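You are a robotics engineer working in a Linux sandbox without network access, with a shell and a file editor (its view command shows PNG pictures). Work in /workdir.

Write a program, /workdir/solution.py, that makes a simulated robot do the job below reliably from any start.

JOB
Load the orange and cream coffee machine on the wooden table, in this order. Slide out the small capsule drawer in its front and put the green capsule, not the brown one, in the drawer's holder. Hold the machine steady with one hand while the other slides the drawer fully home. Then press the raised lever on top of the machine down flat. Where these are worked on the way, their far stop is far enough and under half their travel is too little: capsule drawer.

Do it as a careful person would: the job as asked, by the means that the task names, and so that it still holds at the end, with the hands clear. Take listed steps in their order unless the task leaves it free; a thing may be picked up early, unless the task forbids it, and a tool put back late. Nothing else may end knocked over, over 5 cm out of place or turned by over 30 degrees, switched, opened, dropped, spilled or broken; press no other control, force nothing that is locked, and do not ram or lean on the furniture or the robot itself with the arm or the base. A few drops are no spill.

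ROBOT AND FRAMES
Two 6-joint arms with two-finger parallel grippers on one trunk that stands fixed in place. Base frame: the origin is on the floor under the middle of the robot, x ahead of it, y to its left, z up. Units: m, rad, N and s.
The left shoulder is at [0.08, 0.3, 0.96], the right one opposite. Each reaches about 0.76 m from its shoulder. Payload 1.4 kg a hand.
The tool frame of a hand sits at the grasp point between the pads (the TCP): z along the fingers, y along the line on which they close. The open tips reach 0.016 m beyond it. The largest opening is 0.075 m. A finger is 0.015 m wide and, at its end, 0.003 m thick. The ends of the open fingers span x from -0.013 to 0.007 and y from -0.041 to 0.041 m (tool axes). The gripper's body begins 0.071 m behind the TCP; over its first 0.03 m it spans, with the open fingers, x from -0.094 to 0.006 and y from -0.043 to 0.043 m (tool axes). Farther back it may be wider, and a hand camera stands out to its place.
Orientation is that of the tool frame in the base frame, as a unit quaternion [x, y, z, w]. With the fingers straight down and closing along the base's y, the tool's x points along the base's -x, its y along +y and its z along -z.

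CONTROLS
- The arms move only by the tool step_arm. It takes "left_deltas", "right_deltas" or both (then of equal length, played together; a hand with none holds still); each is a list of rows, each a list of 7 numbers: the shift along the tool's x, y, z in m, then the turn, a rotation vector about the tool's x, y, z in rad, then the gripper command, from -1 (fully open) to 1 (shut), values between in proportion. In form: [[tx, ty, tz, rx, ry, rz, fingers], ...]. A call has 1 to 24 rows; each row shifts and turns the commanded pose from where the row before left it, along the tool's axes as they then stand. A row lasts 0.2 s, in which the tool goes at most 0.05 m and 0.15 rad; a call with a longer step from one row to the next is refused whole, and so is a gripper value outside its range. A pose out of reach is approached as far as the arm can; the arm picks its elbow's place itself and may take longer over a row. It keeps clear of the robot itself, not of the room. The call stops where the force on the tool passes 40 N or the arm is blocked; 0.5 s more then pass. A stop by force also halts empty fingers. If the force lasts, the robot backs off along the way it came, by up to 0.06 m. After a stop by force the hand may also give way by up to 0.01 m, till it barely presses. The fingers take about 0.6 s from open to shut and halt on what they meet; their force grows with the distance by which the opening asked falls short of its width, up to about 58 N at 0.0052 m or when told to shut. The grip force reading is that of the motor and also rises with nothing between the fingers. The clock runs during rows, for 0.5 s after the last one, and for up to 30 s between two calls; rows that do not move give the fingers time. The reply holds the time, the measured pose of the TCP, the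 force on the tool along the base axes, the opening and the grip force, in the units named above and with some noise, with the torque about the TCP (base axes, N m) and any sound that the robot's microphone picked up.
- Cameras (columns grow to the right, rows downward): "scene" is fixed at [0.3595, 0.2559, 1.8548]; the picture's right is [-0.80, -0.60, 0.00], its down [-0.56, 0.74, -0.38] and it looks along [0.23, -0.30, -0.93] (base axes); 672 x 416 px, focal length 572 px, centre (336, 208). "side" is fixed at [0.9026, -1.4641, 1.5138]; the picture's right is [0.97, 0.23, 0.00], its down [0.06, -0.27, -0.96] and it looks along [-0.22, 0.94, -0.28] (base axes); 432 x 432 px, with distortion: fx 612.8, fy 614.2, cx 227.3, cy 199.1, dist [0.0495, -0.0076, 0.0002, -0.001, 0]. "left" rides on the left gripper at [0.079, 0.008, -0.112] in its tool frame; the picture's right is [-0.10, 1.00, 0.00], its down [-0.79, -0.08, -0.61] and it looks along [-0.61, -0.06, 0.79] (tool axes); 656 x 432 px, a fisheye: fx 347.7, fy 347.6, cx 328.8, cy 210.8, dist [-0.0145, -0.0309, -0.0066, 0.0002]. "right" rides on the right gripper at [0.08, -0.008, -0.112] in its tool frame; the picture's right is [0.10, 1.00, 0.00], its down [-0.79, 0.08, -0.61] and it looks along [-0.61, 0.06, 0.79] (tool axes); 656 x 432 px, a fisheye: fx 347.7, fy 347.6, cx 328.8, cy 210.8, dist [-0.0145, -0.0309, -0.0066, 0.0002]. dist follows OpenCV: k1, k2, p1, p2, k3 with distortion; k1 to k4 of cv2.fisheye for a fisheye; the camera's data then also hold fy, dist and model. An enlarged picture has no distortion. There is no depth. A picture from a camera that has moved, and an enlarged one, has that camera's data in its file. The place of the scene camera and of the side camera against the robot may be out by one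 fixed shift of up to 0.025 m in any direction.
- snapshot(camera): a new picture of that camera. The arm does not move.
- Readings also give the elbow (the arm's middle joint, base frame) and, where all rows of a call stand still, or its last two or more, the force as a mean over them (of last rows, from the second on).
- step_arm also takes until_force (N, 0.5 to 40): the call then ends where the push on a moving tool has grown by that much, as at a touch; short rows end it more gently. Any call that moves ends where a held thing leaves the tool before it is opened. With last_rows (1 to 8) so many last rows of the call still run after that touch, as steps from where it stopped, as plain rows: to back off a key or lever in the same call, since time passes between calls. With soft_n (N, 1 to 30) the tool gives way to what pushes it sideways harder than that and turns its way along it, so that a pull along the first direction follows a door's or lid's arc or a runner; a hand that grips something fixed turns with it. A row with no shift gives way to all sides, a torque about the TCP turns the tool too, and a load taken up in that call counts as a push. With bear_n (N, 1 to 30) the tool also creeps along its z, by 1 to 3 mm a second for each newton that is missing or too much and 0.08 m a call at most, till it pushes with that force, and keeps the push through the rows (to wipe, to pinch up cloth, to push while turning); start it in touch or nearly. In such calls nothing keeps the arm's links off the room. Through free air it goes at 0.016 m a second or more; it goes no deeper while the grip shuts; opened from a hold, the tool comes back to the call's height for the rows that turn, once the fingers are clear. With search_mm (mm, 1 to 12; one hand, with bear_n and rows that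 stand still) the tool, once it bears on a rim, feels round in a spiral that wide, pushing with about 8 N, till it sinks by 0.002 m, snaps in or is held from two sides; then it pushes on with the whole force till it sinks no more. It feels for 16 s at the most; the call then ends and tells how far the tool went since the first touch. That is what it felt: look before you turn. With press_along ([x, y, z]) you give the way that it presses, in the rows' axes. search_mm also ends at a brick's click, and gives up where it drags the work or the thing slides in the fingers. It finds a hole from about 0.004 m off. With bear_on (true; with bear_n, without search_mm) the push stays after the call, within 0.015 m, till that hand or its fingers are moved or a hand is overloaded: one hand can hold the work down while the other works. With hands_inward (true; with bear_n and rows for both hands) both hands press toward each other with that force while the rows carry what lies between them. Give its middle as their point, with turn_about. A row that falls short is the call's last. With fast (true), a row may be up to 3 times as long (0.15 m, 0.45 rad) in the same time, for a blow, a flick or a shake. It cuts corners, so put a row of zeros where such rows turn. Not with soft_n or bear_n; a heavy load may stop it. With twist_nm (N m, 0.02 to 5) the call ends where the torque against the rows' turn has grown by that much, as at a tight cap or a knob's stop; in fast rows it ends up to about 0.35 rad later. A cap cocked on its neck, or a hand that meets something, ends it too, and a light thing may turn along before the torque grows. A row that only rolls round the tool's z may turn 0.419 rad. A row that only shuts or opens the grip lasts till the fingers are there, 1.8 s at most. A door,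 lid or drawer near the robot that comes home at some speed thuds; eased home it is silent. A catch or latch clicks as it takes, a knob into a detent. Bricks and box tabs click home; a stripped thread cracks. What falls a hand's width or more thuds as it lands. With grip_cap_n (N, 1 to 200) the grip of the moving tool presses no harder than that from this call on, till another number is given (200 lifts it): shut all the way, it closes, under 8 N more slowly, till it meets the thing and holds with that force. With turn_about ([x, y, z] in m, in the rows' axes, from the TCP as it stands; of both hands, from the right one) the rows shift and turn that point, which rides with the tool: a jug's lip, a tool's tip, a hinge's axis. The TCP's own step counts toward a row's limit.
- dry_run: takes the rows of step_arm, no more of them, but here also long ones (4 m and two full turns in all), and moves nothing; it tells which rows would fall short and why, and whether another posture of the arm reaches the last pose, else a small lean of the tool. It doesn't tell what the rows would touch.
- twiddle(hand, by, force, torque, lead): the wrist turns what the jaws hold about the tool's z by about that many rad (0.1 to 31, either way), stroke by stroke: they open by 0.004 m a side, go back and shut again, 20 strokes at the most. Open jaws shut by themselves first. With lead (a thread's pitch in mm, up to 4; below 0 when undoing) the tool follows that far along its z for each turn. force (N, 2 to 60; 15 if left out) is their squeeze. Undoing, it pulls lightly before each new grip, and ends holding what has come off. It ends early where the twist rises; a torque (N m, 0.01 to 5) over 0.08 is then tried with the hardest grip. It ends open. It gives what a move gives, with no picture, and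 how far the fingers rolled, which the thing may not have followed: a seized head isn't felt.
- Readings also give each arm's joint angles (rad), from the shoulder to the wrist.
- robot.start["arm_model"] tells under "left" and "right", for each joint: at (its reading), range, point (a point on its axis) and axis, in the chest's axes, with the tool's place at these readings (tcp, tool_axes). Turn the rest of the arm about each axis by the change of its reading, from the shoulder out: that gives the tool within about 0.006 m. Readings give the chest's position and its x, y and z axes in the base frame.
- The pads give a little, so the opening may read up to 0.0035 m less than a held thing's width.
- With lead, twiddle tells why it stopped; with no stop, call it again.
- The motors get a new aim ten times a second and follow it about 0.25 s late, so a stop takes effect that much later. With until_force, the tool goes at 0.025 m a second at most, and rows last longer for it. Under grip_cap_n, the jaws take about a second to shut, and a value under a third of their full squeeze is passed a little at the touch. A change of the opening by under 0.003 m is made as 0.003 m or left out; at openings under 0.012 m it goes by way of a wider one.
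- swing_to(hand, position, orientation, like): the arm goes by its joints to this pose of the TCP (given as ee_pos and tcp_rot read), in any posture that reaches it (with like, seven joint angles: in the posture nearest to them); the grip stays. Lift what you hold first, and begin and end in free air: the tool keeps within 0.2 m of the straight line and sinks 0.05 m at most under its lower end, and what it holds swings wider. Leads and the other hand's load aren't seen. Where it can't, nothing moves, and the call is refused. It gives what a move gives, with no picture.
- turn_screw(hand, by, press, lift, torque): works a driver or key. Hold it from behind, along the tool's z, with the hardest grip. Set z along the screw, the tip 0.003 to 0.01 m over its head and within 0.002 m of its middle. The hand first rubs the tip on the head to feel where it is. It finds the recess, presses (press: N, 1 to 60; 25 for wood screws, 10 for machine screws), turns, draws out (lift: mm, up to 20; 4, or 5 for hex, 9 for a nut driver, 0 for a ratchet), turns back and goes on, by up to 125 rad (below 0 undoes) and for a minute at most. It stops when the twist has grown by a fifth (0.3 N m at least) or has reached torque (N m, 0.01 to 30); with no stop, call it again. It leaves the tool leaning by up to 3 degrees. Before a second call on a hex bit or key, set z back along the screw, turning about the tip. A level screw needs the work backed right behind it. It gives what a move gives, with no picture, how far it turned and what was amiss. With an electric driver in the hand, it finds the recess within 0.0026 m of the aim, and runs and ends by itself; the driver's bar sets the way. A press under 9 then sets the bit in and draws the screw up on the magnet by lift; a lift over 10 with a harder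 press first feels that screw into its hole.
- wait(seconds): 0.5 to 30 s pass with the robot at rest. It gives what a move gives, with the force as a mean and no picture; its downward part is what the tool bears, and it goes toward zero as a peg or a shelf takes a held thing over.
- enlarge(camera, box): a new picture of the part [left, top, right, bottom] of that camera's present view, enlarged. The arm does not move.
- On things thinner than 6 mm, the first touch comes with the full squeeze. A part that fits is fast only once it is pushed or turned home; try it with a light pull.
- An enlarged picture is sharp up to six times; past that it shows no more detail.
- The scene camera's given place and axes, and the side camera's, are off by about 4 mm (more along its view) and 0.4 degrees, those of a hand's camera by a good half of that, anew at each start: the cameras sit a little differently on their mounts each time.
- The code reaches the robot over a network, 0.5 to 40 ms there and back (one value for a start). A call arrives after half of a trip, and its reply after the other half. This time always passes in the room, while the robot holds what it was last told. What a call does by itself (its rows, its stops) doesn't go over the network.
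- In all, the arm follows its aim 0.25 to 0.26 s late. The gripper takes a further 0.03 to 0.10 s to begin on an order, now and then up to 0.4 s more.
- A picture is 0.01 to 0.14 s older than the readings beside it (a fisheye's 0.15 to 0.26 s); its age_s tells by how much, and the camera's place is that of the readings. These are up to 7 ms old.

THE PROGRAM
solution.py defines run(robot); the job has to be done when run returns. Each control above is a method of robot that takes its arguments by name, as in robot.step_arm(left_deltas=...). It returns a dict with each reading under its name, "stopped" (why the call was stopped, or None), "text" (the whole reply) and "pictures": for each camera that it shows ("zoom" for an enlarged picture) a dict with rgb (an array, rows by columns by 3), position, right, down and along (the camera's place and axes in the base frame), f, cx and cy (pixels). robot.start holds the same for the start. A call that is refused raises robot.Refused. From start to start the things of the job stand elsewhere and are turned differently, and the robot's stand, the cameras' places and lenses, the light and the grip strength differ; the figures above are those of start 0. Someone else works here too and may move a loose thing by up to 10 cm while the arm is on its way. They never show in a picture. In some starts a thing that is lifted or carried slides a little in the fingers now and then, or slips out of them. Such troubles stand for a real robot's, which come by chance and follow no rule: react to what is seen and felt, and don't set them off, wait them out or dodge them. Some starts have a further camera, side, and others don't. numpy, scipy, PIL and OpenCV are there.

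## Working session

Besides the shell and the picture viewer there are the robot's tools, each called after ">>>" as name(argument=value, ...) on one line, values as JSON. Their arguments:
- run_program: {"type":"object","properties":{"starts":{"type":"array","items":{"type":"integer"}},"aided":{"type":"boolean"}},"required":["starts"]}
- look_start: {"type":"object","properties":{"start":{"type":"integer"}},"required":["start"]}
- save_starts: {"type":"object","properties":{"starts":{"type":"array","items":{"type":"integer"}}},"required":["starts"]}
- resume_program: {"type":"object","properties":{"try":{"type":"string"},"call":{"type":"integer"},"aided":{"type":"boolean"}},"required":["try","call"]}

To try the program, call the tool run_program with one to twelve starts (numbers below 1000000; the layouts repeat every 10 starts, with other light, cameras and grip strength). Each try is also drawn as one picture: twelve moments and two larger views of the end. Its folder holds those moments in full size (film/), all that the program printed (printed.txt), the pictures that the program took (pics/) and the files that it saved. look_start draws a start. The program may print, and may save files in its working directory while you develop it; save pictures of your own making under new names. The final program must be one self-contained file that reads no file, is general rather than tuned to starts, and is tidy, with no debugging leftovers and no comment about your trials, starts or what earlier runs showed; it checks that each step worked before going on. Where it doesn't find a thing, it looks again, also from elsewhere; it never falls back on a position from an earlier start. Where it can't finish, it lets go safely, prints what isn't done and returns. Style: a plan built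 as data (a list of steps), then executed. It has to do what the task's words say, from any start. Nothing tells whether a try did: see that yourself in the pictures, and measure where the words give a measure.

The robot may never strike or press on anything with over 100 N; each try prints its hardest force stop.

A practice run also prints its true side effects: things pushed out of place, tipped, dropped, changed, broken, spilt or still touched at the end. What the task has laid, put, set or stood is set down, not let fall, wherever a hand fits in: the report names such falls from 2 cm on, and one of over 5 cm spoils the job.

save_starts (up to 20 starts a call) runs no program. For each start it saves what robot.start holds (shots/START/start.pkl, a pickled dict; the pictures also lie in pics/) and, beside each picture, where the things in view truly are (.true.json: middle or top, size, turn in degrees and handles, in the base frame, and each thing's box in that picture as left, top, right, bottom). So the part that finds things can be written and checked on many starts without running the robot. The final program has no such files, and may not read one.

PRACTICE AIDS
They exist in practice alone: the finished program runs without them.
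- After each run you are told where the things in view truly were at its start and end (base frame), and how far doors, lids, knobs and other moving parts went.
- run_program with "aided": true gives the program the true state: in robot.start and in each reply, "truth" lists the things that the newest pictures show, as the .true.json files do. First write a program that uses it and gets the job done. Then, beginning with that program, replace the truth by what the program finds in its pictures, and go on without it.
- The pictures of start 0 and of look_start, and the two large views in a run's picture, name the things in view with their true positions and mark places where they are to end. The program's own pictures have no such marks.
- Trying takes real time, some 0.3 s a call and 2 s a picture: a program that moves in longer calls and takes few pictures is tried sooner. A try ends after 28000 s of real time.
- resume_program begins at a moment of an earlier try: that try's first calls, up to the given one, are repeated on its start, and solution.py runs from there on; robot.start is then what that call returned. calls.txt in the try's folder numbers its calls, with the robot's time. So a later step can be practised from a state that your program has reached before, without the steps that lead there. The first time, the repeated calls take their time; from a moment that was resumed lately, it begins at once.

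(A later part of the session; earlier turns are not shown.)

```bash
cd /workdir; cat src/a_shapes.py src/c_arm.py src/e_planner.py
```

```text
"""Load the capsule coffee machine: drawer out, green capsule in, drawer home, lever down.

The machine and the capsule are found by fitting solid models to the edges in the pictures.
The fits of the machine also calibrate the arms, so moves are planned in true coordinates.
The job is the list of steps in PLAN at the end of this file.

Poses are 4 x 4 matrices. The machine's frame lies on the table under its middle, with x out
of its front and z up. The capsule's frame lies in its middle, with z toward its foil lid.
"""
import itertools
from collections import Counter, namedtuple

import cv2
import numpy as np
from scipy.ndimage import map_coordinates, maximum_filter
from scipy.spatial import cKDTree

inv = np.linalg.inv
norm = np.linalg.norm
rad = np.radians
UP = np.array([0.0, 0.0, 1.0])
SIDES = ("left", "right")


class Trouble(Exception):
    """A step has not worked; the message says what was seen or felt."""


def require(condition, complaint):
    if not condition:
        raise Trouble(complaint)


# ---------------------------------------------------------------- poses

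def pose(position=(0, 0, 0), turn=(0, 0, 0)):
    matrix = np.eye(4)
    matrix[:3, :3] = cv2.Rodrigues(np.array(turn, float))[0]
    matrix[:3, 3] = position
    return matrix


def pose_from_axes(position, axes):
    u, _, vt = np.linalg.svd(np.array(axes, float).T)
    matrix = pose(position)
    matrix[:3, :3] = u @ vt
    return matrix


def turn_of(matrix):
    return cv2.Rodrigues(np.ascontiguousarray(matrix[:3, :3]))[0].ravel()


def apply(matrix, points):
    return np.asarray(points) @ matrix[:3, :3].T + matrix[:3, 3]


def nudged(matrix, change):
    """The pose shifted by change[:3] and turned by change[3:] about its own origin."""
    result = pose(turn=change[3:]) @ matrix
    result[:3, 3] = matrix[:3, 3] + change[:3]
    return result


def difference(start, end):
    """The change that nudges one pose to another."""
    return np.r_[end[:3, 3] - start[:3, 3], turn_of(end[:3, :3] @ start[:3, :3].T)]


def line(start, end, shift, turn):
    """Poses from start (left out) to end, in steps of at most this shift and turn."""
    change = difference(start, end)
    count = max(1, int(np.ceil(max(norm(change[:3]) / shift, norm(change[3:]) / turn))))
    return [nudged(start, change * (k + 1) / count) for k in range(count)]


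def raised(matrix, height):
    return pose(height * UP) @ matrix


def backed(matrix, distance):
    return matrix @ pose((0, 0, -distance))


def hand_pose(position, heading, tilt):
    """A tool pose whose fingers lean by tilt from straight down toward heading."""
    return pose(position, heading * UP) @ pose(turn=(0, np.pi - tilt, 0))


def wrapped(angle):
    return (angle + np.pi) % (2 * np.pi) - np.pi


# ---------------------------------------------------------------- shapes

# A convex solid: the hull of its corners, grown by its rounding. Parts of one group move together.
Part = namedtuple("Part", "group paint low high corners rounding")


def block(xs, ys, zs):
    return np.array(list(itertools.product(xs, ys, zs)), float)


def box(group, paint, xs, ys, zs, rounding=0.0):
    low, high = np.sort([xs, ys, zs], axis=1).T
    return Part(group, paint, low, high, block(*zip(low + rounding, high - rounding)), rounding)


def drum(group, paint, centre, ends, radii, axis=2):
    angles = np.linspace(0, 2 * np.pi, 32, endpoint=False)
    circle = np.c_[np.cos(angles), np.sin(angles)]
    corners = np.vstack([np.insert(centre + radius * circle, axis, end, axis=1)
                         for end, radius in zip(ends, np.broadcast_to(radii, 2))])
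    return Part(group, paint, corners.min(0), corners.max(0), corners, 0.0)


BODY, DRAWER, LEVER, LOOSE = range(4)
TRAVEL = 0.072
RAISED = rad(54.5)
TOP = 0.2433
PIVOT = (-0.0274, 0.0, 0.252)
TAB = np.array([0.160, 0.0, 0.178])      # in the drawer's frame
HOLDER = np.array([0.091, 0.0, 0.174])   # the holder's floor, in the drawer's frame
BUTTONS = [(0.0925, -0.039), (0.0925, 0.039)]
KNOB = box(LEVER, "dark", (0.150, 0.1806), (-0.022, 0.022), (-0.005, 0.011), 0.006)
MACHINE = [
    box(BODY, "dark", (-0.152, 0.152), (-0.064, 0.064), (0.0, 0.0215), 0.006),
    box(BODY, "orange", (-0.050, 0.0306), (-0.0613, 0.0613), (0.022, 0.160), 0.006),
    box(BODY, "orange", (-0.050, 0.1278), (-0.0627, 0.0627), (0.1504, 0.167), 0.004),
    box(BODY, "orange", (-0.050, 0.1278), (-0.0627, -0.045), (0.167, 0.2135), 0.004),
    box(BODY, "orange", (-0.050, 0.1278), (0.045, 0.0627), (0.167, 0.2135), 0.004),
    box(BODY, "vague", (-0.045, 0.116), (-0.047, 0.047), (0.167, 0.2135)),
    box(BODY, "vague", (-0.155, -0.055), (-0.060, 0.060), (0.022, 0.235)),
    box(BODY, "vague", (0.070, 0.100), (-0.012, 0.012), (0.130, 0.150)),
    box(BODY, "cream", (-0.0452, 0.1276), (-0.062, 0.062), (0.2135, TOP), 0.008),
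    *[drum(BODY, "dark", centre, (TOP, 0.247), 0.0107) for centre in BUTTONS],
    box(DRAWER, "dark", (0.1296, 0.1376), (-0.044, 0.044), (0.1664, 0.190), 0.002),
    box(DRAWER, "steel", (0.1376, 0.171), (-0.0222, 0.0222), (0.1732, 0.183), 0.003),
    box(DRAWER, "dark", (0.045, 0.1296), (-0.0418, 0.0418), (0.167, 0.1713), 0.001),
    drum(DRAWER, "dark", HOLDER[:2], (0.1713, 0.187), 0.0265),
    drum(LEVER, "dark", (0.0, 0.0), (-0.0217, 0.0217), 0.0076, axis=1),
    box(LEVER, "vague", (0.0, 0.150), (-0.017, 0.017), (-0.005, 0.005), 0.002),
    KNOB,
]

HALF_HEIGHT = 0.0145
RIM = 0.0195
CAPSULE = [
    drum(LOOSE, "green", (0.0, 0.0), (-HALF_HEIGHT, 0.0115), (0.015, 0.018)),
    drum(LOOSE, "green", (0.0, 0.0), (0.0115, HALF_HEIGHT), RIM),
    drum(LOOSE, "foil", (0.0, 0.0), (HALF_HEIGHT, HALF_HEIGHT + 0.0002), 0.017),
]

FULL_OPENING = 0.075
TRUNK = box(0, "dark", (-0.15, 0.17), (-0.42, 0.42), (-0.20, -0.07))   # about the chest


def finger_hulls(opening):
    """Convex pieces of the fingers and their rail, in the tool's frame."""
    tip = block((0.006, -0.010), (0.0, 0.004), (0.016,))
    middle = np.array([(0.006, 0.0, -0.035), (0.006, 0.026, -0.035), (-0.040, 0.0, -0.035)])
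    root = np.array([(0.006, 0.0, -0.072), (0.006, 0.040, -0.060), (0.006, 0.040, -0.072),
                     (-0.094, 0.0, -0.066), (-0.094, 0.020, -0.066)])
    fingers = [(np.vstack(piece) + (0, opening / 2, 0)) * (1, sign, 1)
               for piece in ((tip, middle), (middle, root)) for sign in (-1, 1)]
    return fingers + [block((-0.094, 0.008), (-0.048, 0.048), (-0.100, -0.068))]


WRIST_HULLS = [block((-0.085, -0.005), (-0.035, 0.035), (-0.17, -0.10)),
               block((-0.095, 0.000), (-0.040, 0.040), (-0.27, -0.17)),
               block((0.065, 0.100), (-0.020, 0.020), (-0.135, -0.105)),
               block((0.000, 0.070), (-0.008, 0.008), (-0.128, -0.112))]


def skin(hulls):
    """Points spread over convex pieces, for clearance tests."""
    points = list(hulls)
    for hull in hulls:
        first, second = [hull[index] for index in np.triu_indices(len(hull), 1)]
        points += [first + share * (second - first) for share in (0.25, 0.5, 0.75)]
    return np.vstack(points)


def distance_to(part, points):
    """Signed distance from the nearest of these points to the part's bounding box."""
    outside = np.maximum(part.low - points, points - part.high)
    return (norm(np.maximum(outside, 0), axis=1) + np.minimum(outside.max(1), 0)).min()


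# ---------------------------------------------------------------- arms

JOINTS = [0, 1, 3, 4, 5, 6]
FRICTION_LAG = np.array([3.5, 11.0, 8.0, 7.0, 6.0, 6.0]) * 1e-3   # rad by which a joint trails its command
STIFFNESS = np.array([80.0, 80.0, 80.0, 10.0, 10.0, 10.0])        # N m per rad of a joint's command
MOST_LEAD = 0.06   # how far beyond the tool its command may stay; with much more the arm counts as blocked


class Arm:
    """One arm: kinematics, readings and moves, in coordinates corrected by the world's belief."""

    def __init__(self, world, side):
        self.world, self.side = world, side
        model = world.robot.start["arm_model"][side]
        self.rest, self.limits = [np.array(model[key])[JOINTS] for key in ("at", "range")]
        self.pivots = apply(world.chest, np.array(model["point"])[JOINTS])
        axes = np.array(model["axis"])[JOINTS] @ world.chest[:3, :3].T
        self.axes = axes / norm(axes, axis=1)[:, None]
        self.rest_tool = world.chest @ pose_from_axes(model["tcp"], model["tool_axes"])
        self.read(world.robot.start)
        self.aim, self.lag, self.grip = self.tool_at(self.reading), np.zeros(6), -1.0
        self.outward = np.sign(self.pivots[0, 1])
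        self.home = hand_pose(self.pivots[1] + (0.27, 0, 0.04), 0.0, rad(35))
        self.lookout = hand_pose(self.pivots[1] + (0.30, 0, 0.25), -self.outward * rad(45), rad(20))
        self.mount = inv(self.tool_at(self.reading)) @ camera_pose(world.robot.start["pictures"][side])

    def read(self, reply):
        self.reading = np.array(reply[f"{self.side}_joint angles"])[JOINTS]
        self.opening = reply[f"{self.side}_width"]
        self.force = np.array(reply.get(f"{self.side}_mean force", reply[f"{self.side}_wrist_force"]))

    def links(self, joints):
        frames = [np.eye(4)]
        for pivot, axis, angle in zip(self.pivots, self.axes, joints - self.rest):
            turn = pose(turn=axis * angle)
            turn[:3, 3] = pivot - turn[:3, :3] @ pivot
            frames.append(frames[-1] @ turn)
        return np.array(frames)

    def tool_at(self, joints):
        return self.links(joints)[-1] @ self.rest_tool

    def pivots_at(self, links):
        return np.einsum("nij,nj->ni", links[:-1, :3, :3], self.pivots) + links[:-1, :3, 3]

    @property
    def other(self):
        return self.world.arms[SIDES[self.side == SIDES[0]]]

    @property
    def joints(self):
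        return self.reading + self.world.value[ERRORS[self.side]]

    @property
    def tool(self):
        return self.tool_at(self.joints)

    def bearing(self, point):
        """The heading from the shoulder to a point."""
        return np.arctan2(*(point[:2] - self.pivots[0, :2])[::-1])

    def slopes(self, links):
        """The tool's shift and turn per rad of each joint."""
        axes = np.einsum("nij,nj->ni", links[:-1, :3, :3], self.axes)
        return np.c_[np.cross(axes, (links[-1] @ self.rest_tool)[:3, 3] - self.pivots_at(links)), axes]

    def solve(self, goal, joints):
        """Joint angles near the given ones that put the tool at goal, or None."""
        weights = (1, 1, 1, 0.3, 0.3, 0.3)
        for _ in range(40):
            links = self.links(joints)
            error = difference(links[-1] @ self.rest_tool, goal) * weights
            if norm(error) < 1e-4:
                return joints
            slopes = self.slopes(links) * weights
            step = np.linalg.solve(slopes @ slopes.T + 1e-5 * np.eye(6), slopes @ error)
            joints = np.clip(joints + step * min(1.0, 0.4 / np.abs(step).max()), *self.limits.T)
        return None

    def leeway(self, joints):
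        """How far the posture is from the joints' limits and from a stretched elbow, in rad."""
        upper, fore = np.diff(self.pivots_at(self.links(joints))[1:4], axis=0)
        bend = np.arccos(upper @ fore / norm(upper) / norm(fore))
        return min(bend - 0.2, *(joints - self.limits[:, 0]), *(self.limits[:, 1] - joints))

    def hulls(self, joints, opening):
        """Convex pieces of the fingers, the wrist and the forearm, in the base frame."""
        links = self.links(joints)
        hand = [apply(links[-1] @ self.rest_tool, hull) for hull in finger_hulls(opening) + WRIST_HULLS]
        star = 0.05 * np.vstack([np.eye(3), -np.eye(3)])
        pivots = self.pivots_at(links)
        return hand + [np.vstack([pivots[k] + star, pivots[k + 1] + star]) for k in (2, 3)]

    def posture(self, goal, near):
        joints = self.solve(goal, near)
        require(joints is not None, f"the {self.side} arm does not reach where it has to go")
        return joints

    def rows(self, joints, shift):
        """Rows that command these true joint angles, and one in which the arm catches up."""
        rows = []
        for aim in line(self.aim, self.tool_at(self.reading + joints - self.joints), shift, min(0.13, 6 * shift)):
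            step = inv(self.aim) @ aim
            rows.append([*step[:3, 3], *turn_of(step), self.grip])
            self.aim = aim
        return rows + self.still()

    def play(self, rows, **options):
        for first in range(0, len(rows), 24):
            part = np.array(rows[first:first + 24], float).tolist()
            stopped = self.world.call("step_arm", **{f"{self.side}_deltas": part}, **options)["stopped"]
            if stopped:
                self.lag, self.aim = np.zeros(6), self.tool_at(self.reading)
                raise Trouble(f"the {self.side} arm {stopped}")

    def still(self, count=1):
        return [[0, 0, 0, 0, 0, 0, self.grip]] * count

    def move(self, *goals, shift=0.03, touching=False):
        """Go through these poses, ahead by the joints' lag. In free air, re-anchor the command after it."""
        rows, joints = [], self.joints
        for goal in goals:
            before, joints = joints, self.posture(goal, joints)
            self.lag = np.clip(self.lag + 3 * (joints - before), -FRICTION_LAG, FRICTION_LAG)
            rows += self.rows(joints + self.lag, shift)
        self.play(rows)
        if not touching:
            self.aim = self.tool_at(self.reading + self.lag)

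    def press(self, place, force, lasting, shift):
        """Press at this pose with a force (N) for a moment, and stay there with at most `lasting` N."""
        joints = self.posture(place, self.joints)
        slopes = self.slopes(self.links(joints))[:, :3]
        lead = slopes @ force / STIFFNESS
        share = min(1.0, lasting / norm(force), MOST_LEAD / norm(lead @ slopes))
        self.play(self.rows(joints + lead, shift) + self.still() + self.rows(joints + share * lead, shift))

    def settle(self, goal, tolerance=0.002, shift=0.015):
        """Go to a pose nearby and correct what the soft joints leave."""
        for _ in range(4):
            self.move(goal, shift=shift)
            if norm(difference(self.tool, goal)[:3]) < tolerance:
                break

    def relax(self):
        """Take the strain out of the joints, so that the tool no longer pushes."""
        self.lag = np.zeros(6)
        self.move(self.tool, shift=0.015, touching=True)

    def open(self, opening=FULL_OPENING):
        self.grip = 1 - 2 * opening / FULL_OPENING
        for _ in range(4):
            self.play(self.still(3))
            if self.opening > opening - 0.006:
                break

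    def shut(self, force):
        self.grip = 1.0
        for _ in range(5):
            before = self.opening
            self.play(self.still(2), grip_cap_n=force)
            if abs(self.opening - before) < 0.001:
                break

# ---------------------------------------------------------------- planning

ROOM = 0.02   # clearance that counts as ample
UNREACHABLE = -9.0
DETOURS = [np.r_[step, 0, 0, 0] * size for size in (0.06, 0.12) for step in block((-1, 0), (0, -1, 1), (0, 1, -1))]


class Planner:
    """Tests poses for reach and clearance, and moves the arms between them."""

    def __init__(self, world):
        self.world = world

    def clearance(self, arm, joints, opening, parts=MACHINE):
        world = self.world
        hulls = arm.hulls(joints, opening)
        points = skin(hulls)
        local = [apply(inv(frame), points) for frame in machine_frames(world.value)]
        gaps = [distance_to(part, local[part.group]) for part in parts]
        gaps += [2 * (points[:, 2].min() - world.value[2]), distance_to(TRUNK, apply(inv(world.chest), points))]
        for top in world.clutter:
            beside, above = norm((points - top)[:, :2], axis=1) - RIM, points[:, 2] - top[2]
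            gaps.append(np.hypot(np.maximum(beside, 0), np.maximum(above, 0)).min())
        other = arm.other
        gaps.append(cKDTree(skin(other.hulls(other.joints, other.opening))).query(points, distance_upper_bound=0.1)[0].min() - 0.02)
        return min(gaps)

    def reach(self, arm, poses):
        """The least leeway of the arm's joints at these poses."""
        postures = [arm.solve(goal, arm.rest) for goal in poses]
        return min(UNREACHABLE if joints is None else arm.leeway(joints) for joints in postures)

    def ratings(self, arm, poses, opening, parts=MACHINE, room=ROOM):
        """For each pose 1 where room and reach are ample, and below 0 where it can't be taken."""
        ratings, joints = np.full(len(poses), UNREACHABLE), arm.rest
        for k, goal in enumerate(poses):
            joints = arm.solve(goal, joints)
            if joints is None:
                break
            ratings[k] = min(1.0, (arm.leeway(joints) - 0.05) / 0.2, self.clearance(arm, joints, opening, parts) / room)
        return ratings

    def rate(self, arm, poses, opening=FULL_OPENING, parts=MACHINE, room=ROOM):
        return self.ratings(arm, poses, opening, parts, room).min()

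    def travel(self, arm, goal):
        """Go to a pose by the first route that keeps clear of everything known, or else the clearest."""
        start, high = arm.tool, self.world.value[2] + 0.30
        back, ahead = backed(start, 0.08), backed(goal, 0.08)
        up, over = [raised(end, max(0.03, high - end[2, 3])) for end in (start, goal)]
        routes = [[], [ahead], [back], [back, ahead], [up, over], [arm.home], [back, arm.home], [back, arm.home, ahead]]
        for change in DETOURS:
            via = nudged(start, difference(start, goal) / 2 + change)
            routes += [[via], [back, via, ahead]]
        best, best_stops = -1.0, None
        for route in routes:
            stops = [start, *route, goal]
            way = [start] + [step for a, b in zip(stops, stops[1:]) for step in line(a, b, 0.02, 0.12)]
            ratings, growth = self.ratings(arm, way, arm.opening), 0.3 * np.arange(len(way))
            wanted = np.minimum(1.0, np.minimum(ratings[0] + growth, ratings[-1] + growth[::-1]))
            margin = (ratings - wanted).min() if ratings[-1] > UNREACHABLE else UNREACHABLE
            if margin > best:
                best, best_stops = margin, stops[1:]
            if best > -0.25:
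                break
        require(best > -0.8, f"the {arm.side} arm finds no clear way")
        arm.move(*best_stops)

    def go_home(self, arm):
        if norm(difference(arm.tool, arm.home)[:3]) > 0.04:
            self.travel(arm, arm.home)
```

```bash
cd /workdir; cat src/b_vision.py src/d_world.py
```

```text
# ---------------------------------------------------------------- fitting models to pictures

BRIGHT, RED, PALE, GREEN = range(4)
# The colour map in which an edge shows, and its sign, by (paint inside, paint outside).
CONTRASTS = [("green", None, GREEN, 1), (None, "green", GREEN, -1),
             ("orange", None, RED, 1), (None, "orange", RED, -1),
             ("dark", None, BRIGHT, -1), (None, "dark", BRIGHT, 1),
             ("cream", "none", PALE, 1), ("foil", "none", PALE, 1)]

Outline = namedtuple("Outline", "group point pixel normal channel sign")
Fit = namedtuple("Fit", "value spread matches share")


def camera_pose(picture):
    return pose_from_axes(picture["position"], [picture[key] for key in ("right", "down", "along")])


class View:
    """An undistorted picture as colour maps, with the pixels that no arm hides."""

    def __init__(self, picture):
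        self.focal = picture["f"]
        self.centre = np.array([picture["cx"], picture["cy"]]) - 0.5
        logs = np.log(cv2.GaussianBlur(picture["rgb"].astype(np.float32), (0, 0), 0.8) + 25)
        red, green, blue = np.moveaxis(logs, 2, 0)
        self.maps = np.stack([logs.max(2), 1.5 * (red - green), 1.5 * (blue - red) + 0.5 * green,
                              2.0 * (green - np.maximum(red, blue))])
        self.free = np.ones(red.shape, bool)
        self.size = np.array(red.shape[::-1])
        self.blurred = {}

    def project(self, points):
        return self.centre + self.focal * points[..., :2] / np.maximum(points[..., 2:], 1e-3)

    def rays(self, pixels):
        return np.c_[(pixels - self.centre) / self.focal, np.ones(len(pixels))]

    def index(self, pixels):
        whole = np.clip(np.rint(pixels).astype(int), 0, self.size - 1)
        return whole[..., 1], whole[..., 0]

    def sample(self, channel, pixels):
        channel = np.broadcast_to(channel, pixels.shape[:-1])
        return map_coordinates(self.maps, [channel, pixels[..., 1], pixels[..., 0]], order=1, mode="nearest")

    def cover(self, hulls):
        """The pixels that these convex pieces, given in the camera's frame, cover."""
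        mask = np.zeros(self.free.shape, np.uint8)
        for hull in hulls:
            if hull[:, 2].min() > 0.002:
                cv2.fillConvexPoly(mask, cv2.convexHull(np.rint(self.project(hull)).astype(np.int32)), 1)
        return mask

    def hide(self, hulls):
        reach = 2 * int(0.015 * self.focal) + 1
        self.free &= cv2.dilate(self.cover(hulls), np.ones((reach, reach), np.uint8)) == 0


def silhouette(view, part, frame, gap=7.0):
    """Points along a part's outline and their outward normals, and the planes that bound it."""
    corners = apply(frame, part.corners)
    start = corners[cv2.convexHull(view.project(corners).astype(np.float32), returnPoints=False)[:, 0]]
    end = np.roll(start, -1, axis=0)
    planes = np.cross(start, end)
    planes *= -np.sign(planes @ corners.mean(0))[:, None] / (norm(planes, axis=1)[:, None] + 1e-12)
    ends = np.r_[0, np.cumsum(norm(view.project(end) - view.project(start), axis=1))]
    along = np.arange(gap / 2, min(ends[-1], 6000), gap)
    edge = np.searchsorted(ends, along) - 1
    share = ((along - ends[edge]) / (ends[edge + 1] - ends[edge]))[:, None]
    points = start[edge] * (1 - share) + end[edge] * share + part.rounding * planes[edge]
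    return points, planes[edge], planes


class Drawing:
    """A model as a view would show it, with its groups at these poses in the camera's frame."""

    def __init__(self, view, parts, frames):
        self.view, self.parts = view, parts
        self.eyes = np.array([inv(frame) for frame in frames])
        self.paints = np.array([part.paint for part in parts] + ["none"])
        self.points, self.normals, self.bounds = zip(*[silhouette(view, part, frames[part.group]) for part in parts])

    def seen_at(self, pixels):
        """The index of the nearest part at each pixel, -1 for none."""
        rays = self.view.rays(pixels)
        depth, who = np.full(len(rays), np.inf), np.full(len(rays), -1)
        for k, (part, planes) in enumerate(zip(self.parts, self.bounds)):
            eye = self.eyes[part.group]
            slabs = (np.array([part.low, part.high]) - eye[:3, 3])[:, None] / (rays @ eye[:3, :3].T + 1e-12)
            enter, leave = slabs.min(0).max(1), slabs.max(0).min(1)
            hit = (0 < enter) & (enter < np.minimum(leave, depth))
            hit &= (rays @ planes.T).max(1) * enter < part.rounding + 1e-5
            depth[hit], who[hit] = enter[hit], k
        return who

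    def outline(self, groups):
        """Points on the visible edges of these groups."""
        owner = np.repeat(np.arange(len(self.parts)), [len(points) for points in self.points])
        group = np.array([part.group for part in self.parts])[owner]
        points, normal = np.vstack(self.points), np.vstack(self.normals)[:, :2]
        pixel = self.view.project(points)
        keep = np.isin(group, groups) & (points[:, 2] > 0.01) & ((pixel > 4) & (pixel < self.view.size - 5)).all(1)
        owner, group, points, pixel = owner[keep], group[keep], points[keep], pixel[keep]
        normal = normal[keep] / norm(normal[keep], axis=1)[:, None]
        inside, outside = self.paints[owner], self.paints[self.seen_at(pixel + 3 * normal)]
        channel, sign = np.zeros(len(owner), int), np.zeros(len(owner))
        for near, far, colour, way in CONTRASTS[::-1]:
            match = ((inside == near) | (near is None)) & ((outside == far) | (far is None))
            channel[match], sign[match] = colour, way
        keep = (sign != 0) & (inside != outside) & (inside != "vague") & ((outside != "vague") | (inside == "green"))
        keep &= self.seen_at(pixel - 3 * normal) == owner
        local = np.einsum("nij,nj->ni", self.eyes[group, :3], np.c_[points, np.ones(len(points))])
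        return Outline(*[field[keep] for field in (group, local, pixel, normal, channel, sign)])


def contrast(view, edges, shifts, blur):
    """How well the picture agrees with each edge point, for each shift of the outline."""
    if blur not in view.blurred:
        view.blurred[blur] = np.stack([cv2.GaussianBlur(m, (0, 0), blur) for m in view.maps])
    inner, outer = [view.index((edges.pixel + way * 2.4 * blur * edges.normal)[:, None] + shifts) for way in (-1, 1)]
    channel = edges.channel[:, None]
    step = view.blurred[blur][(channel, *inner)] - view.blurred[blur][(channel, *outer)]
    return np.clip(edges.sign[:, None] * step, -0.5, 0.5) * (view.free[inner] & view.free[outer])


def best_shift(view, edges, reach):
    """The shift of the whole outline, in pixels, that suits the picture best."""
    steps = np.arange(-reach, reach + 1, 4)
    shifts = np.stack(np.meshgrid(steps, steps), -1).reshape(-1, 2)
    return shifts[contrast(view, edges, shifts, 2.5).sum(0).argmax()]


def nearest_edges(view, edges, reach):
    """For each edge point, the way along its normal to the picture's edge, and a weight for it."""
    steps = np.arange(-reach - 2, reach + 2.1)
    profile = view.sample(edges.channel[:, None], edges.pixel[:, None] + steps[:, None] * edges.normal[:, None])
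    slope, steps = (profile[:, :-2] - profile[:, 2:]) * edges.sign[:, None], steps[1:-1]
    best = (slope * np.exp(-0.5 * (steps / reach) ** 2))[:, 1:-1].argmax(1) + 1
    before, peak, after = [slope[np.arange(len(best)), best + k] for k in (-1, 0, 1)]
    way = steps[best] + np.clip(0.5 * (before - after) / np.minimum(before - 2 * peak + after, -1e-6), -1, 1)
    free = view.free[view.index(edges.pixel + way[:, None] * edges.normal)]
    return way, np.clip((peak - 0.06) / 0.12, 0, 1) * (free & (peak >= before) & (peak >= after))


def fit(view, parts, groups, model, prior, spread, search=0, guess=None, reaches=(16, 11, 8, 6, 4, 3, 3)):
    """Update a Gaussian belief so that these groups, posed by model(value), lie on the picture's edges."""
    value, stiffness = (prior if guess is None else guess).copy(), inv(spread)
    for reach in [None] * bool(search) + list(reaches):
        edges = Drawing(view, parts, model(value)).outline(groups)
        if len(edges.pixel) < 10:
            return Fit(prior, spread, 0, 0.0)

        def across(trial):
            frames = np.array(model(trial))[edges.group]
            pixel = view.project(np.einsum("nij,nj->ni", frames[:, :3, :3], edges.point) + frames[:, :3, 3])
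            return ((pixel - edges.pixel) * edges.normal).sum(1)

        slopes = np.stack([across(value + 1e-5 * unit) / 1e-5 for unit in np.eye(len(value))], 1)
        if reach is None:
            way, trust, scale = edges.normal @ best_shift(view, edges, search), np.full(len(slopes), 1e-3), np.inf
        else:
            (way, trust), scale = nearest_edges(view, edges, reach), reach / 4
            trust = trust * min(1.0, 1 / scale ** 2) / 4
        change = np.zeros(len(value))
        for _ in range(8):
            weight = trust / (1 + ((way - slopes @ change) / scale) ** 2) ** 2
            information = slopes.T @ (slopes * weight[:, None]) + stiffness
            change = np.linalg.solve(information, slopes.T @ (weight * way) + stiffness @ (prior - value))
        value += change
    matches = int(((np.abs(way - slopes @ change) < 1.0) & (trust > 0.05)).sum())
    return Fit(value, inv(information), matches, matches / max(1, view.free[view.index(edges.pixel)].sum()))


# ---------------------------------------------------------------- what is known of the scene

# The belief: the machine's place and yaw, its drawer and lever, and the errors of the scene
# camera's pose and of each arm's joint readings.
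PLACE, YAW, SLIDE, ANGLE = slice(0, 3), 3, 4, 5
ERRORS = {"scene": slice(6, 12), "left": slice(12, 18), "right": slice(18, 24)}
DOUBTS = np.r_[[0.03] * 3, 0.1, 0.001, 0.01, [0.012] * 3, [0.007] * 3, [0.045] * 12]
TABLE_HEIGHTS = (0.65, 0.70, 0.75, 0.80, 0.85)
CELL = 0.004
GREENISH = 0.2
# How the capsule can rest (upright, on its lid, on its side), each with the doubts about its pose.
RESTING = ([(pose(turn=(flip, 0, 0)), (0.02, 0.02, 0.006, 0.03, 0.03, 0.001)) for flip in (0, np.pi)]
           + [(pose(turn=yaw * UP) @ pose(turn=(0, rad(80), 0)), (0.02, 0.02, 0.006, 0.03, 0.03, 0.4))
              for yaw in rad(np.arange(0, 360, 45))])
GRID = np.stack(np.meshgrid(np.arange(0.15, 1.05, CELL), np.arange(-0.6, 0.6, CELL)), -1)


def machine_frames(value):
    body = pose(value[PLACE], value[YAW] * UP)
    return [body, body @ pose((value[SLIDE], 0, 0)), body @ pose(PIVOT, (0, -value[ANGLE], 0))]


def top_template(yaw):
    """The machine's cream top with its two buttons, as seen from above, and its middle's x."""
    steps = np.arange(-30, 31) * CELL
    x, y = np.moveaxis(np.stack(np.meshgrid(steps, steps), -1) @ pose(turn=yaw * UP)[:2, :2], 2, 0)
    x = x + 0.041
    beyond = np.maximum(np.abs(x - 0.041) - 0.086, np.abs(y) - 0.062)
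    template = np.where(beyond < 0, 1.0, np.where(beyond < 0.02, -1.0, 0.0))
    template[(np.abs(y) < 0.022) & (beyond < 0) & (x < 0.09)] = 0.0
    for button in BUTTONS:
        template[np.hypot(x - button[0], y - button[1]) < 0.011] = -4.0
    return (template - template.mean()).astype(np.float32), 0.041


class World:
    """The robot's senses and the belief that they feed."""

    def __init__(self, robot):
        self.robot = robot
        self.chest = pose_from_axes(robot.start["chest position"], robot.start["chest axes"])
        self.value, self.spread = np.zeros(len(DOUBTS)), np.diag(DOUBTS ** 2)
        self.value[ANGLE] = RAISED
        self.arms = {side: Arm(self, side) for side in SIDES}
        self.last_seen = {side: arm.reading for side, arm in self.arms.items()}
        self.capsule = None
        self.clutter = []
        self.clicks = 0
        self.chance = np.random.default_rng(0)

    def call(self, name, **arguments):
        try:
            reply = getattr(self.robot, name)(**arguments)
        except self.robot.Refused as refusal:
            raise Trouble(f"{name} was refused: {refusal}") from refusal
        self.clicks += "heard: click" in reply["text"]
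        if "left_width" in reply:
            for arm in self.arms.values():
                arm.read(reply)
        return reply

    def frame(self, group=BODY):
        return machine_frames(self.value)[group]

    @property
    def heading(self):
        """The direction from the machine's front to its back."""
        return wrapped(self.value[YAW] - np.pi)

    def doubt(self, index, amount):
        """Allow for an unseen change of these entries of the belief."""
        extra = np.zeros(len(self.value))
        extra[index] = amount
        self.spread = self.spread + np.diag(extra ** 2)

    def view(self, camera, point=None, radius=None, fingers=True):
        """A new picture, enlarged round a point; its eye(value) is the camera's true pose."""
        lens, arm = self.robot.start["pictures"][camera], self.arms.get(camera)
        reading = arm and arm.reading

        def eye(value):
            errors = value[ERRORS[camera]]
            return arm.tool_at(reading + errors) @ arm.mount if arm else nudged(camera_pose(lens), errors)

        size = np.array(lens["rgb"].shape[1::-1])
        corners = np.r_[0, 0, size]
        if point is not None:
            local = apply(inv(eye(self.value)), point)
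            angle = np.arctan2(norm(local[:2]), local[2])
            off = lens["f"] * (angle if lens.get("model") == "fisheye" else np.tan(angle))
            half = np.clip(lens["f"] * radius / norm(local), 30, 0.465 * size.min())
            border = half + np.array([0.1 * size[0] if arm else 0, 0])
            middle = np.clip((lens["cx"], lens["cy"]) + off * local[:2] / norm(local[:2]), border, size - border)
            corners = np.r_[middle - half, middle + half]
        view = View(self.call("enlarge", camera=camera, box=[int(c) for c in corners])["pictures"]["zoom"])
        view.eye = eye
        for other in self.arms.values():
            hulls = other.hulls(other.joints, other.opening)[:5 * fingers if other is arm else None]
            view.hide([apply(inv(eye(self.value)), hull) for hull in hulls])
        return view

    def from_above(self, view, channel, height):
        """A colour map, laid onto the level plane at this height."""
        points = apply(inv(view.eye(self.value)), np.insert(GRID, 2, height, axis=2))
        pixels = view.project(points)
        shown = (pixels > 0).all(2) & (pixels < view.size).all(2) & view.free[view.index(pixels)]
        return view.sample(channel, pixels), shown

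    def fit_machine(self, view, value, spread, search, scan=None, guess=None):
        """Fit the machine's model; scan = (entry, values) first tries each value for a moving part."""
        def model(trial):
            camera = inv(view.eye(trial))
            return [camera @ frame for frame in machine_frames(trial)]

        def agreement(trial):
            edges = Drawing(view, MACHINE, model(trial)).outline(groups)
            return contrast(view, edges, np.zeros((1, 2)), 1.2).sum()

        groups = (BODY, DRAWER, LEVER)
        result = fit(view, MACHINE, groups, model, value, spread, search, guess)
        if scan is None:
            return result
        trials = np.tile(result.value, (len(scan[1]), 1))
        trials[:, scan[0]] = scan[1]
        return fit(view, MACHINE, groups, model, value, spread, guess=max(trials, key=agreement), reaches=(8, 6, 4, 3, 3))

    def accept(self, result, matches):
        """Adopt a fit if enough of the model's edges were found in the picture."""
        good = result.share > 0.42 and result.matches > matches
        if good:
            self.value, self.spread = result.value, result.spread
        return good

    def find_machine(self, camera):
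        """Search a picture for the machine's top and fit the model there; tells whether it was found."""
        view = self.view(camera)
        candidates = []
        for height in TABLE_HEIGHTS:
            image = self.from_above(view, PALE, height + TOP)[0] + self.from_above(view, BRIGHT, height + TOP)[0]
            for yaw in rad(np.arange(90, 271, 6)):
                template, middle = top_template(yaw)
                scores = cv2.matchTemplate(image, template, cv2.TM_CCOEFF_NORMED)
                row, column = np.unravel_index(scores.argmax(), scores.shape)
                place = GRID[row + 30, column + 30] - middle * np.array([np.cos(yaw), np.sin(yaw)])
                candidates.append((scores.max(), *place, height, yaw))
        self.doubt(slice(0, 4), DOUBTS[:4])
        view = self.view(camera, np.add(max(candidates)[1:4], 0.15 * UP), 0.24)
        fits = [self.fit_machine(view, np.r_[candidate[1:], self.value[4:]], self.spread, 16)
                for candidate in sorted(candidates)[-3:]]
        best = max(fits, key=lambda result: result.matches)
        return self.accept(best, 45)

    def look_at_machine(self, camera, scan=None):
        """Refine the belief from one new picture of the machine."""
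        if camera in self.arms:
            reading = self.arms[camera].reading
            self.doubt(ERRORS[camera], 0.002 + 0.015 * min(1.0, norm(reading - self.last_seen[camera])))
            self.last_seen[camera] = reading
        if scan:
            self.doubt(scan[0], np.ptp(scan[1]))
        self.doubt([0, 1, YAW, SLIDE, ANGLE], (0.002, 0.002, 0.01, 0.0015, 0.01))
        view = self.view(camera, apply(self.frame(), (0.10, 0, 0.15)), 0.24)
        best = self.fit_machine(view, self.value, self.spread, 40, scan)
        for guess in self.chance.multivariate_normal(self.value, self.spread, 8):
            if best.share < 0.6:
                guess[[SLIDE, ANGLE]] = self.value[[SLIDE, ANGLE]]
                other = self.fit_machine(view, self.value, self.spread, 120, scan, guess)
                best = max(best, other, key=lambda result: result.matches)
        require(self.accept(best, 45), f"the {camera} camera does not show the machine as expected")

    def look_at_knob(self, camera):
        """Refine the belief from a hand camera's picture of the lever's knob."""
        self.doubt(ERRORS[camera], 0.01)
        self.doubt(ANGLE, 0.01)
        view = self.view(camera, apply(self.frame(LEVER), KNOB.corners.mean(0)), 0.08)
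        result = self.fit_machine(view, self.value, self.spread, 60)
        require(self.accept(result, 14), f"the {camera} camera does not show the lever's knob")

    def scan_table(self):
        """Places of small things that have bare wood round them, the greenest first, and free places."""
        view = self.view("scene")
        camera = inv(view.eye(self.value))
        view.hide([apply(camera @ self.frame(part.group), part.corners) for part in MACHINE])
        height = self.value[2] + 2 * HALF_HEIGHT
        redness, shown = self.from_above(view, RED, height)
        near = norm(GRID - apply(self.frame(), (0.10, 0, 0))[:2], axis=2)
        paler = np.median(redness[shown & (near < 0.2)]) - redness
        bare = (shown & (abs(paler) < 0.14)).astype(np.float32)
        ring = (np.abs(np.hypot(*np.mgrid[-8:9, -8:9]) - 7) < 1).astype(np.float32)
        wood, seen = [cv2.filter2D(mask, -1, ring) for mask in (bare, shown.astype(np.float32))]
        thing = cv2.GaussianBlur((shown & (paler > 0.14)).astype(np.float32), (0, 0), 2.0)
        score = thing * wood / np.maximum(seen, 0.8 * ring.sum())
        peaks = (score > 0.5) & (score == maximum_filter(score, 9)) & (near < 0.45)
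        greenness = maximum_filter(self.from_above(view, GREEN, height)[0], 11)
        things = GRID[peaks][np.argsort(-(score + 2 * greenness)[peaks])][:8]
        free = (cv2.blur(bare, (23, 23)) > 0.97)[::8, ::8]
        return [np.insert(places, 2, z, axis=1) for places, z in ((things, height), (GRID[::8, ::8][free], self.value[2]))]

    def fit_capsule(self, view, guess, doubts):
        """The capsule's pose near a guess, and how well it explains the green in the picture (0 to 1)."""
        camera = inv(view.eye(self.value))
        frames = [camera @ frame for frame in machine_frames(self.value)]
        parts = CAPSULE + [part for part in MACHINE if part.group != LEVER]
        result = fit(view, parts, [LOOSE], lambda change: frames + [camera @ nudged(guess, change)],
                     np.zeros(6), np.diag(np.square(doubts)), search=32)
        found = nudged(guess, result.value)
        window = view.project(apply(camera @ found, block(*[(-0.022, 0.022)] * 3)))
        low, high = np.clip([window.min(0), window.max(0)], 0, view.size - 1)
        pixels = np.stack(np.meshgrid(*np.linspace(low, high, 70).T), -1).reshape(-1, 2)
        pixels = pixels[view.free[view.index(pixels)]]
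        drawing = Drawing(view, parts, frames + [camera @ found])
        expected, green = drawing.paints[drawing.seen_at(pixels)] == "green", view.sample(GREEN, pixels) > GREENISH
        return found, (result.share + (expected & green).sum() / max(1, (expected | green).sum())) / 2

    def look_for_capsule(self, camera, point, radius):
        """The green capsule's pose on a level support about this point, or None."""
        view = self.view(camera, point, radius)
        eye = view.eye(self.value)
        green = ((view.maps[GREEN] > GREENISH) & view.free).astype(np.uint8)
        count, labels = cv2.connectedComponents(cv2.dilate(green, np.ones((7, 7), np.uint8)))
        spots = []
        for label in range(1, count):
            middle, size = cv2.minEnclosingCircle(np.argwhere(labels == label)[:, ::-1].astype(np.float32))
            ray = eye[:3, :3] @ view.rays(np.array([middle]))[0]
            depth = (point[2] - eye[2, 3]) / ray[2]
            if 0.012 < size * depth / view.focal < 0.04 and norm(eye[:3, 3] + depth * ray - point) < 1.5 * radius:
                spots.append((green[labels == label].sum(), *(eye[:3, 3] + depth * ray)))
        if not spots:
            return None
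        guesses = [(pose(max(spots)[1:]) @ rest, doubts) for rest, doubts in RESTING]
        found, overlap = max((self.fit_capsule(view, *guess) for guess in guesses), key=lambda result: result[1])
        return found if overlap > 0.45 else None
```

```bash
cd /workdir; cat src/e_qhandling.py src/g_plan.py
```

```text
PINCH = np.array([-0.003, 0.0, 0.005])   # the middle of the pads, in the tool's frame
GRASP_OPENING = 0.058
GRASP_TILTS = rad([45, 35, 25, 12, 0, -12, -24, -35])
GRASP_TURNS = rad(sorted(range(-105, 106, 15), key=abs))
LYING = rad(78)                          # of a lying capsule's axis from upright
BUT_DRAWER = [part for part in MACHINE if part.group != DRAWER]

# The heading of a grasp counts from the axis of a lying capsule, else from the base's x.
Grasp = namedtuple("Grasp", "arm heading tilt")


def lies(capsule):
    return abs(capsule[2, 2]) < 0.7


def facing(capsule):
    return np.arctan2(capsule[1, 2], capsule[0, 2]) if lies(capsule) else 0.0


def lean_of(in_hand):
    """The tilt of the hand at which the held capsule is upright."""
    return np.arctan2(-in_hand[0, 2], -in_hand[2, 2])


class Handling:
    """Plans how the capsule gets to the holder: directly, or by way of a place on the table."""

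    def __init__(self, world, planner, arms, free_places):
        self.world, self.planner, self.arms = world, planner, arms
        self.places = self.handy(free_places)
        self.seatable, self.takeable = {}, {}
        self.tried = []

    def handy(self, places):
        """Some of these places, spread out, that are near a shoulder and away from the drawer."""
        tab, chosen = apply(self.world.frame(DRAWER), TAB), []

        def effort(place):
            reach = min(abs(norm((place - arm.pivots[1])[:2]) - 0.33) for arm in self.arms)
            return reach + max(0.0, 0.2 - norm((place - tab)[:2]))

        for place in sorted(places, key=effort):
            if all(norm(place - other) > 0.06 for other in chosen):
                chosen.append(place)
        return chosen[:8]

    def seat(self):
        return self.world.frame(DRAWER) @ pose(HOLDER + HALF_HEIGHT * UP)

    def in_drawer(self, capsule):
        return norm(capsule[:3, 3] - self.seat()[:3, 3]) < 0.06

    def pinch(self, capsule, grasp):
        """The tool pose of a grasp: at the rim if the capsule is upright, else near its middle."""
        axis = capsule[:3, 2]
        if axis[2] > 0.7:
            offset = 0.0125 * axis
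        else:
            offset = 0.006 * abs(np.cos(grasp.heading)) * axis + 0.004 * UP if lies(capsule) else 0.008 * UP
            offset = offset + 0.006 * self.in_drawer(capsule) * UP
        return hand_pose(capsule[:3, 3] + offset, facing(capsule) + grasp.heading, grasp.tilt) @ pose(-PINCH)

    def held(self, capsule, grasp):
        """The capsule's pose in the tool's frame, once the fingers have turned it square to themselves."""
        if lies(capsule):
            grasp = grasp._replace(heading=np.round(grasp.heading / rad(90)) * rad(90))
        return inv(self.pinch(capsule, grasp)) @ capsule

    def grasps(self, capsule):
        """All grasps with their demerits, those that strain the wrist least first."""
        options = []
        for arm in self.arms:
            bearing = arm.bearing(capsule[:3, 3])
            headings = [(bearing + turn, 0.0) for turn in GRASP_TURNS]
            if lies(capsule):
                headings = [(rad(square + askew), abs(askew) / 60) for square in (0, 90, 180, 270)
                            for askew in (0, -20, 20)]
            for (heading, demerit), tilt in itertools.product(headings, GRASP_TILTS):
                turn = abs(wrapped(facing(capsule) + heading - bearing))
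                demerit += 0.15 * turn + 0.3 * max(0, abs(bearing) - 0.6) + 0.1 * self.arms.index(arm)
                demerit += 0.2 * sum(old.arm is arm and abs(wrapped(heading - old.heading)) < 0.4 for old in self.tried)
                if turn < rad(125):
                    options.append((demerit, Grasp(arm, heading, tilt)))
        return sorted(options, key=lambda option: option[0])

    def rate(self, capsule, grasp):
        """The rating of a grasp and the way to it; below 0 if something would hide the capsule from the hand."""
        tool = self.pinch(capsule, grasp)
        sight = np.linspace(capsule[:3, 3], (backed(tool, 0.05) @ grasp.arm.mount)[:3, 3], 20)
        if any(norm(sight - place, axis=1).min() < 0.035 for place in self.world.clutter):
            return -1.0
        parts = BUT_DRAWER if self.in_drawer(capsule) else MACHINE
        return self.planner.rate(grasp.arm, [backed(tool, way) for way in (0, 0.04, 0.08)], GRASP_OPENING, parts)

    def seating(self, arm, in_hand):
        """(rating, tool pose) of the best way to stand the held capsule in the holder."""
        lean, level = lean_of(in_hand), inv(in_hand)
        if abs(in_hand[1, 2]) > 0.5 or not rad(20) < lean < rad(98):
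            return UNREACHABLE, None
        level = pose(turn=(np.pi / 2 - np.arctan2(level[1, 1], level[0, 1])) * UP) @ level
        level = pose(turn=(0, max(0.0, lean - rad(80)), 0)) @ level
        options = []
        for swing in rad(np.arange(-50, 51, 10)):
            tool = pose(self.seat()[:3, 3], (self.world.heading + swing) * UP) @ level
            rating = self.planner.rate(arm, [tool, raised(tool, 0.06)], GRASP_OPENING, BUT_DRAWER)
            options.append((rating - 0.2 * abs(swing), tool))
        return max(options, key=lambda option: option[0])

    def direct_grasps(self, capsule, least):
        """(merit, grasp) of the grasps, rated at least so well, with which the capsule can be seated."""
        for demerit, grasp in self.grasps(capsule):
            in_hand = self.held(capsule, grasp)
            key = (grasp.arm, round(lean_of(in_hand), 1), abs(in_hand[1, 2]) > 0.5)
            if key not in self.seatable:
                self.seatable[key] = self.seating(grasp.arm, in_hand)[0]
            if self.seatable[key] > 0.3 and (rating := self.rate(capsule, grasp)) > least:
                yield rating + self.seatable[key] - demerit - 0.5 * abs(key[1] - rad(45)), grasp

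    def can_be_taken(self, index, angle, heading):
        """Whether a capsule at one of the places, its axis at this angle toward heading, has a direct grasp."""
        key = (index, angle, round(wrapped(heading) / rad(15)) if angle else 0)
        if key not in self.takeable:
            capsule = pose(self.places[index] + 0.016 * UP, key[2] * rad(15) * UP) @ pose(turn=(0, angle, 0))
            self.takeable[key] = any(merit > 0.9 for merit, _ in self.direct_grasps(capsule, 0.5))
        return self.takeable[key]

    def setting_down(self, arm, in_hand):
        """(demerit, tool pose) that leaves the held capsule on the table, fit for a direct grasp; or None."""
        options = []
        for tilt, angle in itertools.product(GRASP_TILTS, (0.0, LYING)):
            slant = abs(np.arccos((hand_pose((0, 0, 0), 0.0, tilt) @ in_hand)[2, 2]) - angle)
            if slant < rad(26):
                options.append((0.5 * angle + slant, tilt, angle))
        for (demerit, tilt, angle), turn, (index, place) in itertools.product(
                sorted(options)[:4], GRASP_TURNS, enumerate(self.places)):
            tool = hand_pose((0, 0, 0), arm.bearing(place) + turn, tilt)
            corners = apply(tool @ in_hand, np.vstack([part.corners for part in CAPSULE]))
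            tool[:3, 3] = place + 0.002 * UP - (*corners.mean(0)[:2], corners[:, 2].min())
            if (self.can_be_taken(index, angle, facing(tool @ in_hand))
                    and self.planner.rate(arm, [tool, backed(tool, 0.06)], GRASP_OPENING) > 0.4):
                return demerit, tool
        return None

    def indirect_grasps(self, capsule, least):
        """(merit, grasp) of the grasps with which the capsule can be righted or moved to a better place."""
        kinds = set()
        for demerit, grasp in self.grasps(capsule):
            in_hand = self.held(capsule, grasp)
            kind = (grasp.arm, *np.round(in_hand[:3, 2], 1))
            if kind not in kinds and (rating := self.rate(capsule, grasp)) > least:
                kinds.add(kind)
                if setting := self.setting_down(grasp.arm, in_hand):
                    yield rating - demerit - setting[0], grasp

    def choose(self, capsule):
        """The best grasp: a direct one if there is any, and a cramped one only if there is no other."""
        for least, kind in itertools.product((0.4, 0.0), (self.direct_grasps, self.indirect_grasps)):
            if options := list(kind(capsule, least)):
                self.tried.append(max(options, key=lambda option: option[0])[1])
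                return self.tried[-1]
        raise Trouble("there is no room to take the capsule")


# ---------------------------------------------------------------- the plan

# A step is left out where `unless` holds. After trouble the hands let go, the machine is sought
# anew, and the job goes on from so many steps `back`.
Step = namedtuple("Step", "name act check back tries unless", defaults=[None])
PLAN = [
    Step("find the coffee machine", Job.find_machine, Job.check_reach, 0, 3),
    Step("steady the machine", Job.hold_machine, Job.check_held, 0, 4, Job.drawer_is_out),
    Step("slide the drawer out", Job.open_drawer, Job.check_drawer_pulled, 1, 3, Job.drawer_is_out),
    Step("take the hands off", Job.release_machine, Job.check_drawer_out, 2, 3),
    Step("find the green capsule", Job.find_capsule, Job.check_found, 0, 3),
    Step("pick up the green capsule", Job.take_capsule, Job.check_in_hand, 4, 8, Job.capsule_is_in),
    Step("put the capsule in the holder", Job.set_capsule, Job.check_seated, 5, 6, Job.capsule_is_in),
    Step("hold the machine steady", Job.hold_machine, Job.check_held, 0, 4),
    Step("slide the drawer home", Job.shut_drawer, Job.check_drawer_in, 1, 3),
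    Step("let go of the machine", Job.release_machine, Job.check_drawer_home, 2, 3),
    Step("press the lever flat", Job.press_lever, Job.check_lever_flat, 0, 4),
    Step("take the hands clear", Job.clear_hands, Job.check_clear, 0, 3),
]


def run(robot):
    job = Job(robot)
    failures = Counter()
    index, troubled = 0, False
    while index < len(PLAN):
        step = PLAN[index]
        try:
            if troubled and index > 0:
                job.find_machine()
            if not (step.unless and step.unless(job)):
                step.act(job)
                step.check(job)
            index, troubled = index + 1, False
        except Trouble as trouble:
            print(f"Could not {step.name}: {trouble}.")
            job.let_go()
            failures[step] += 1
            if failures[step] == step.tries:
                print("Not done:", "; ".join(left.name for left in PLAN[index:]))
                return
            index, troubled = index - step.back, True
    print("Done: the capsule is in, the drawer is home and the lever is flat.")
```

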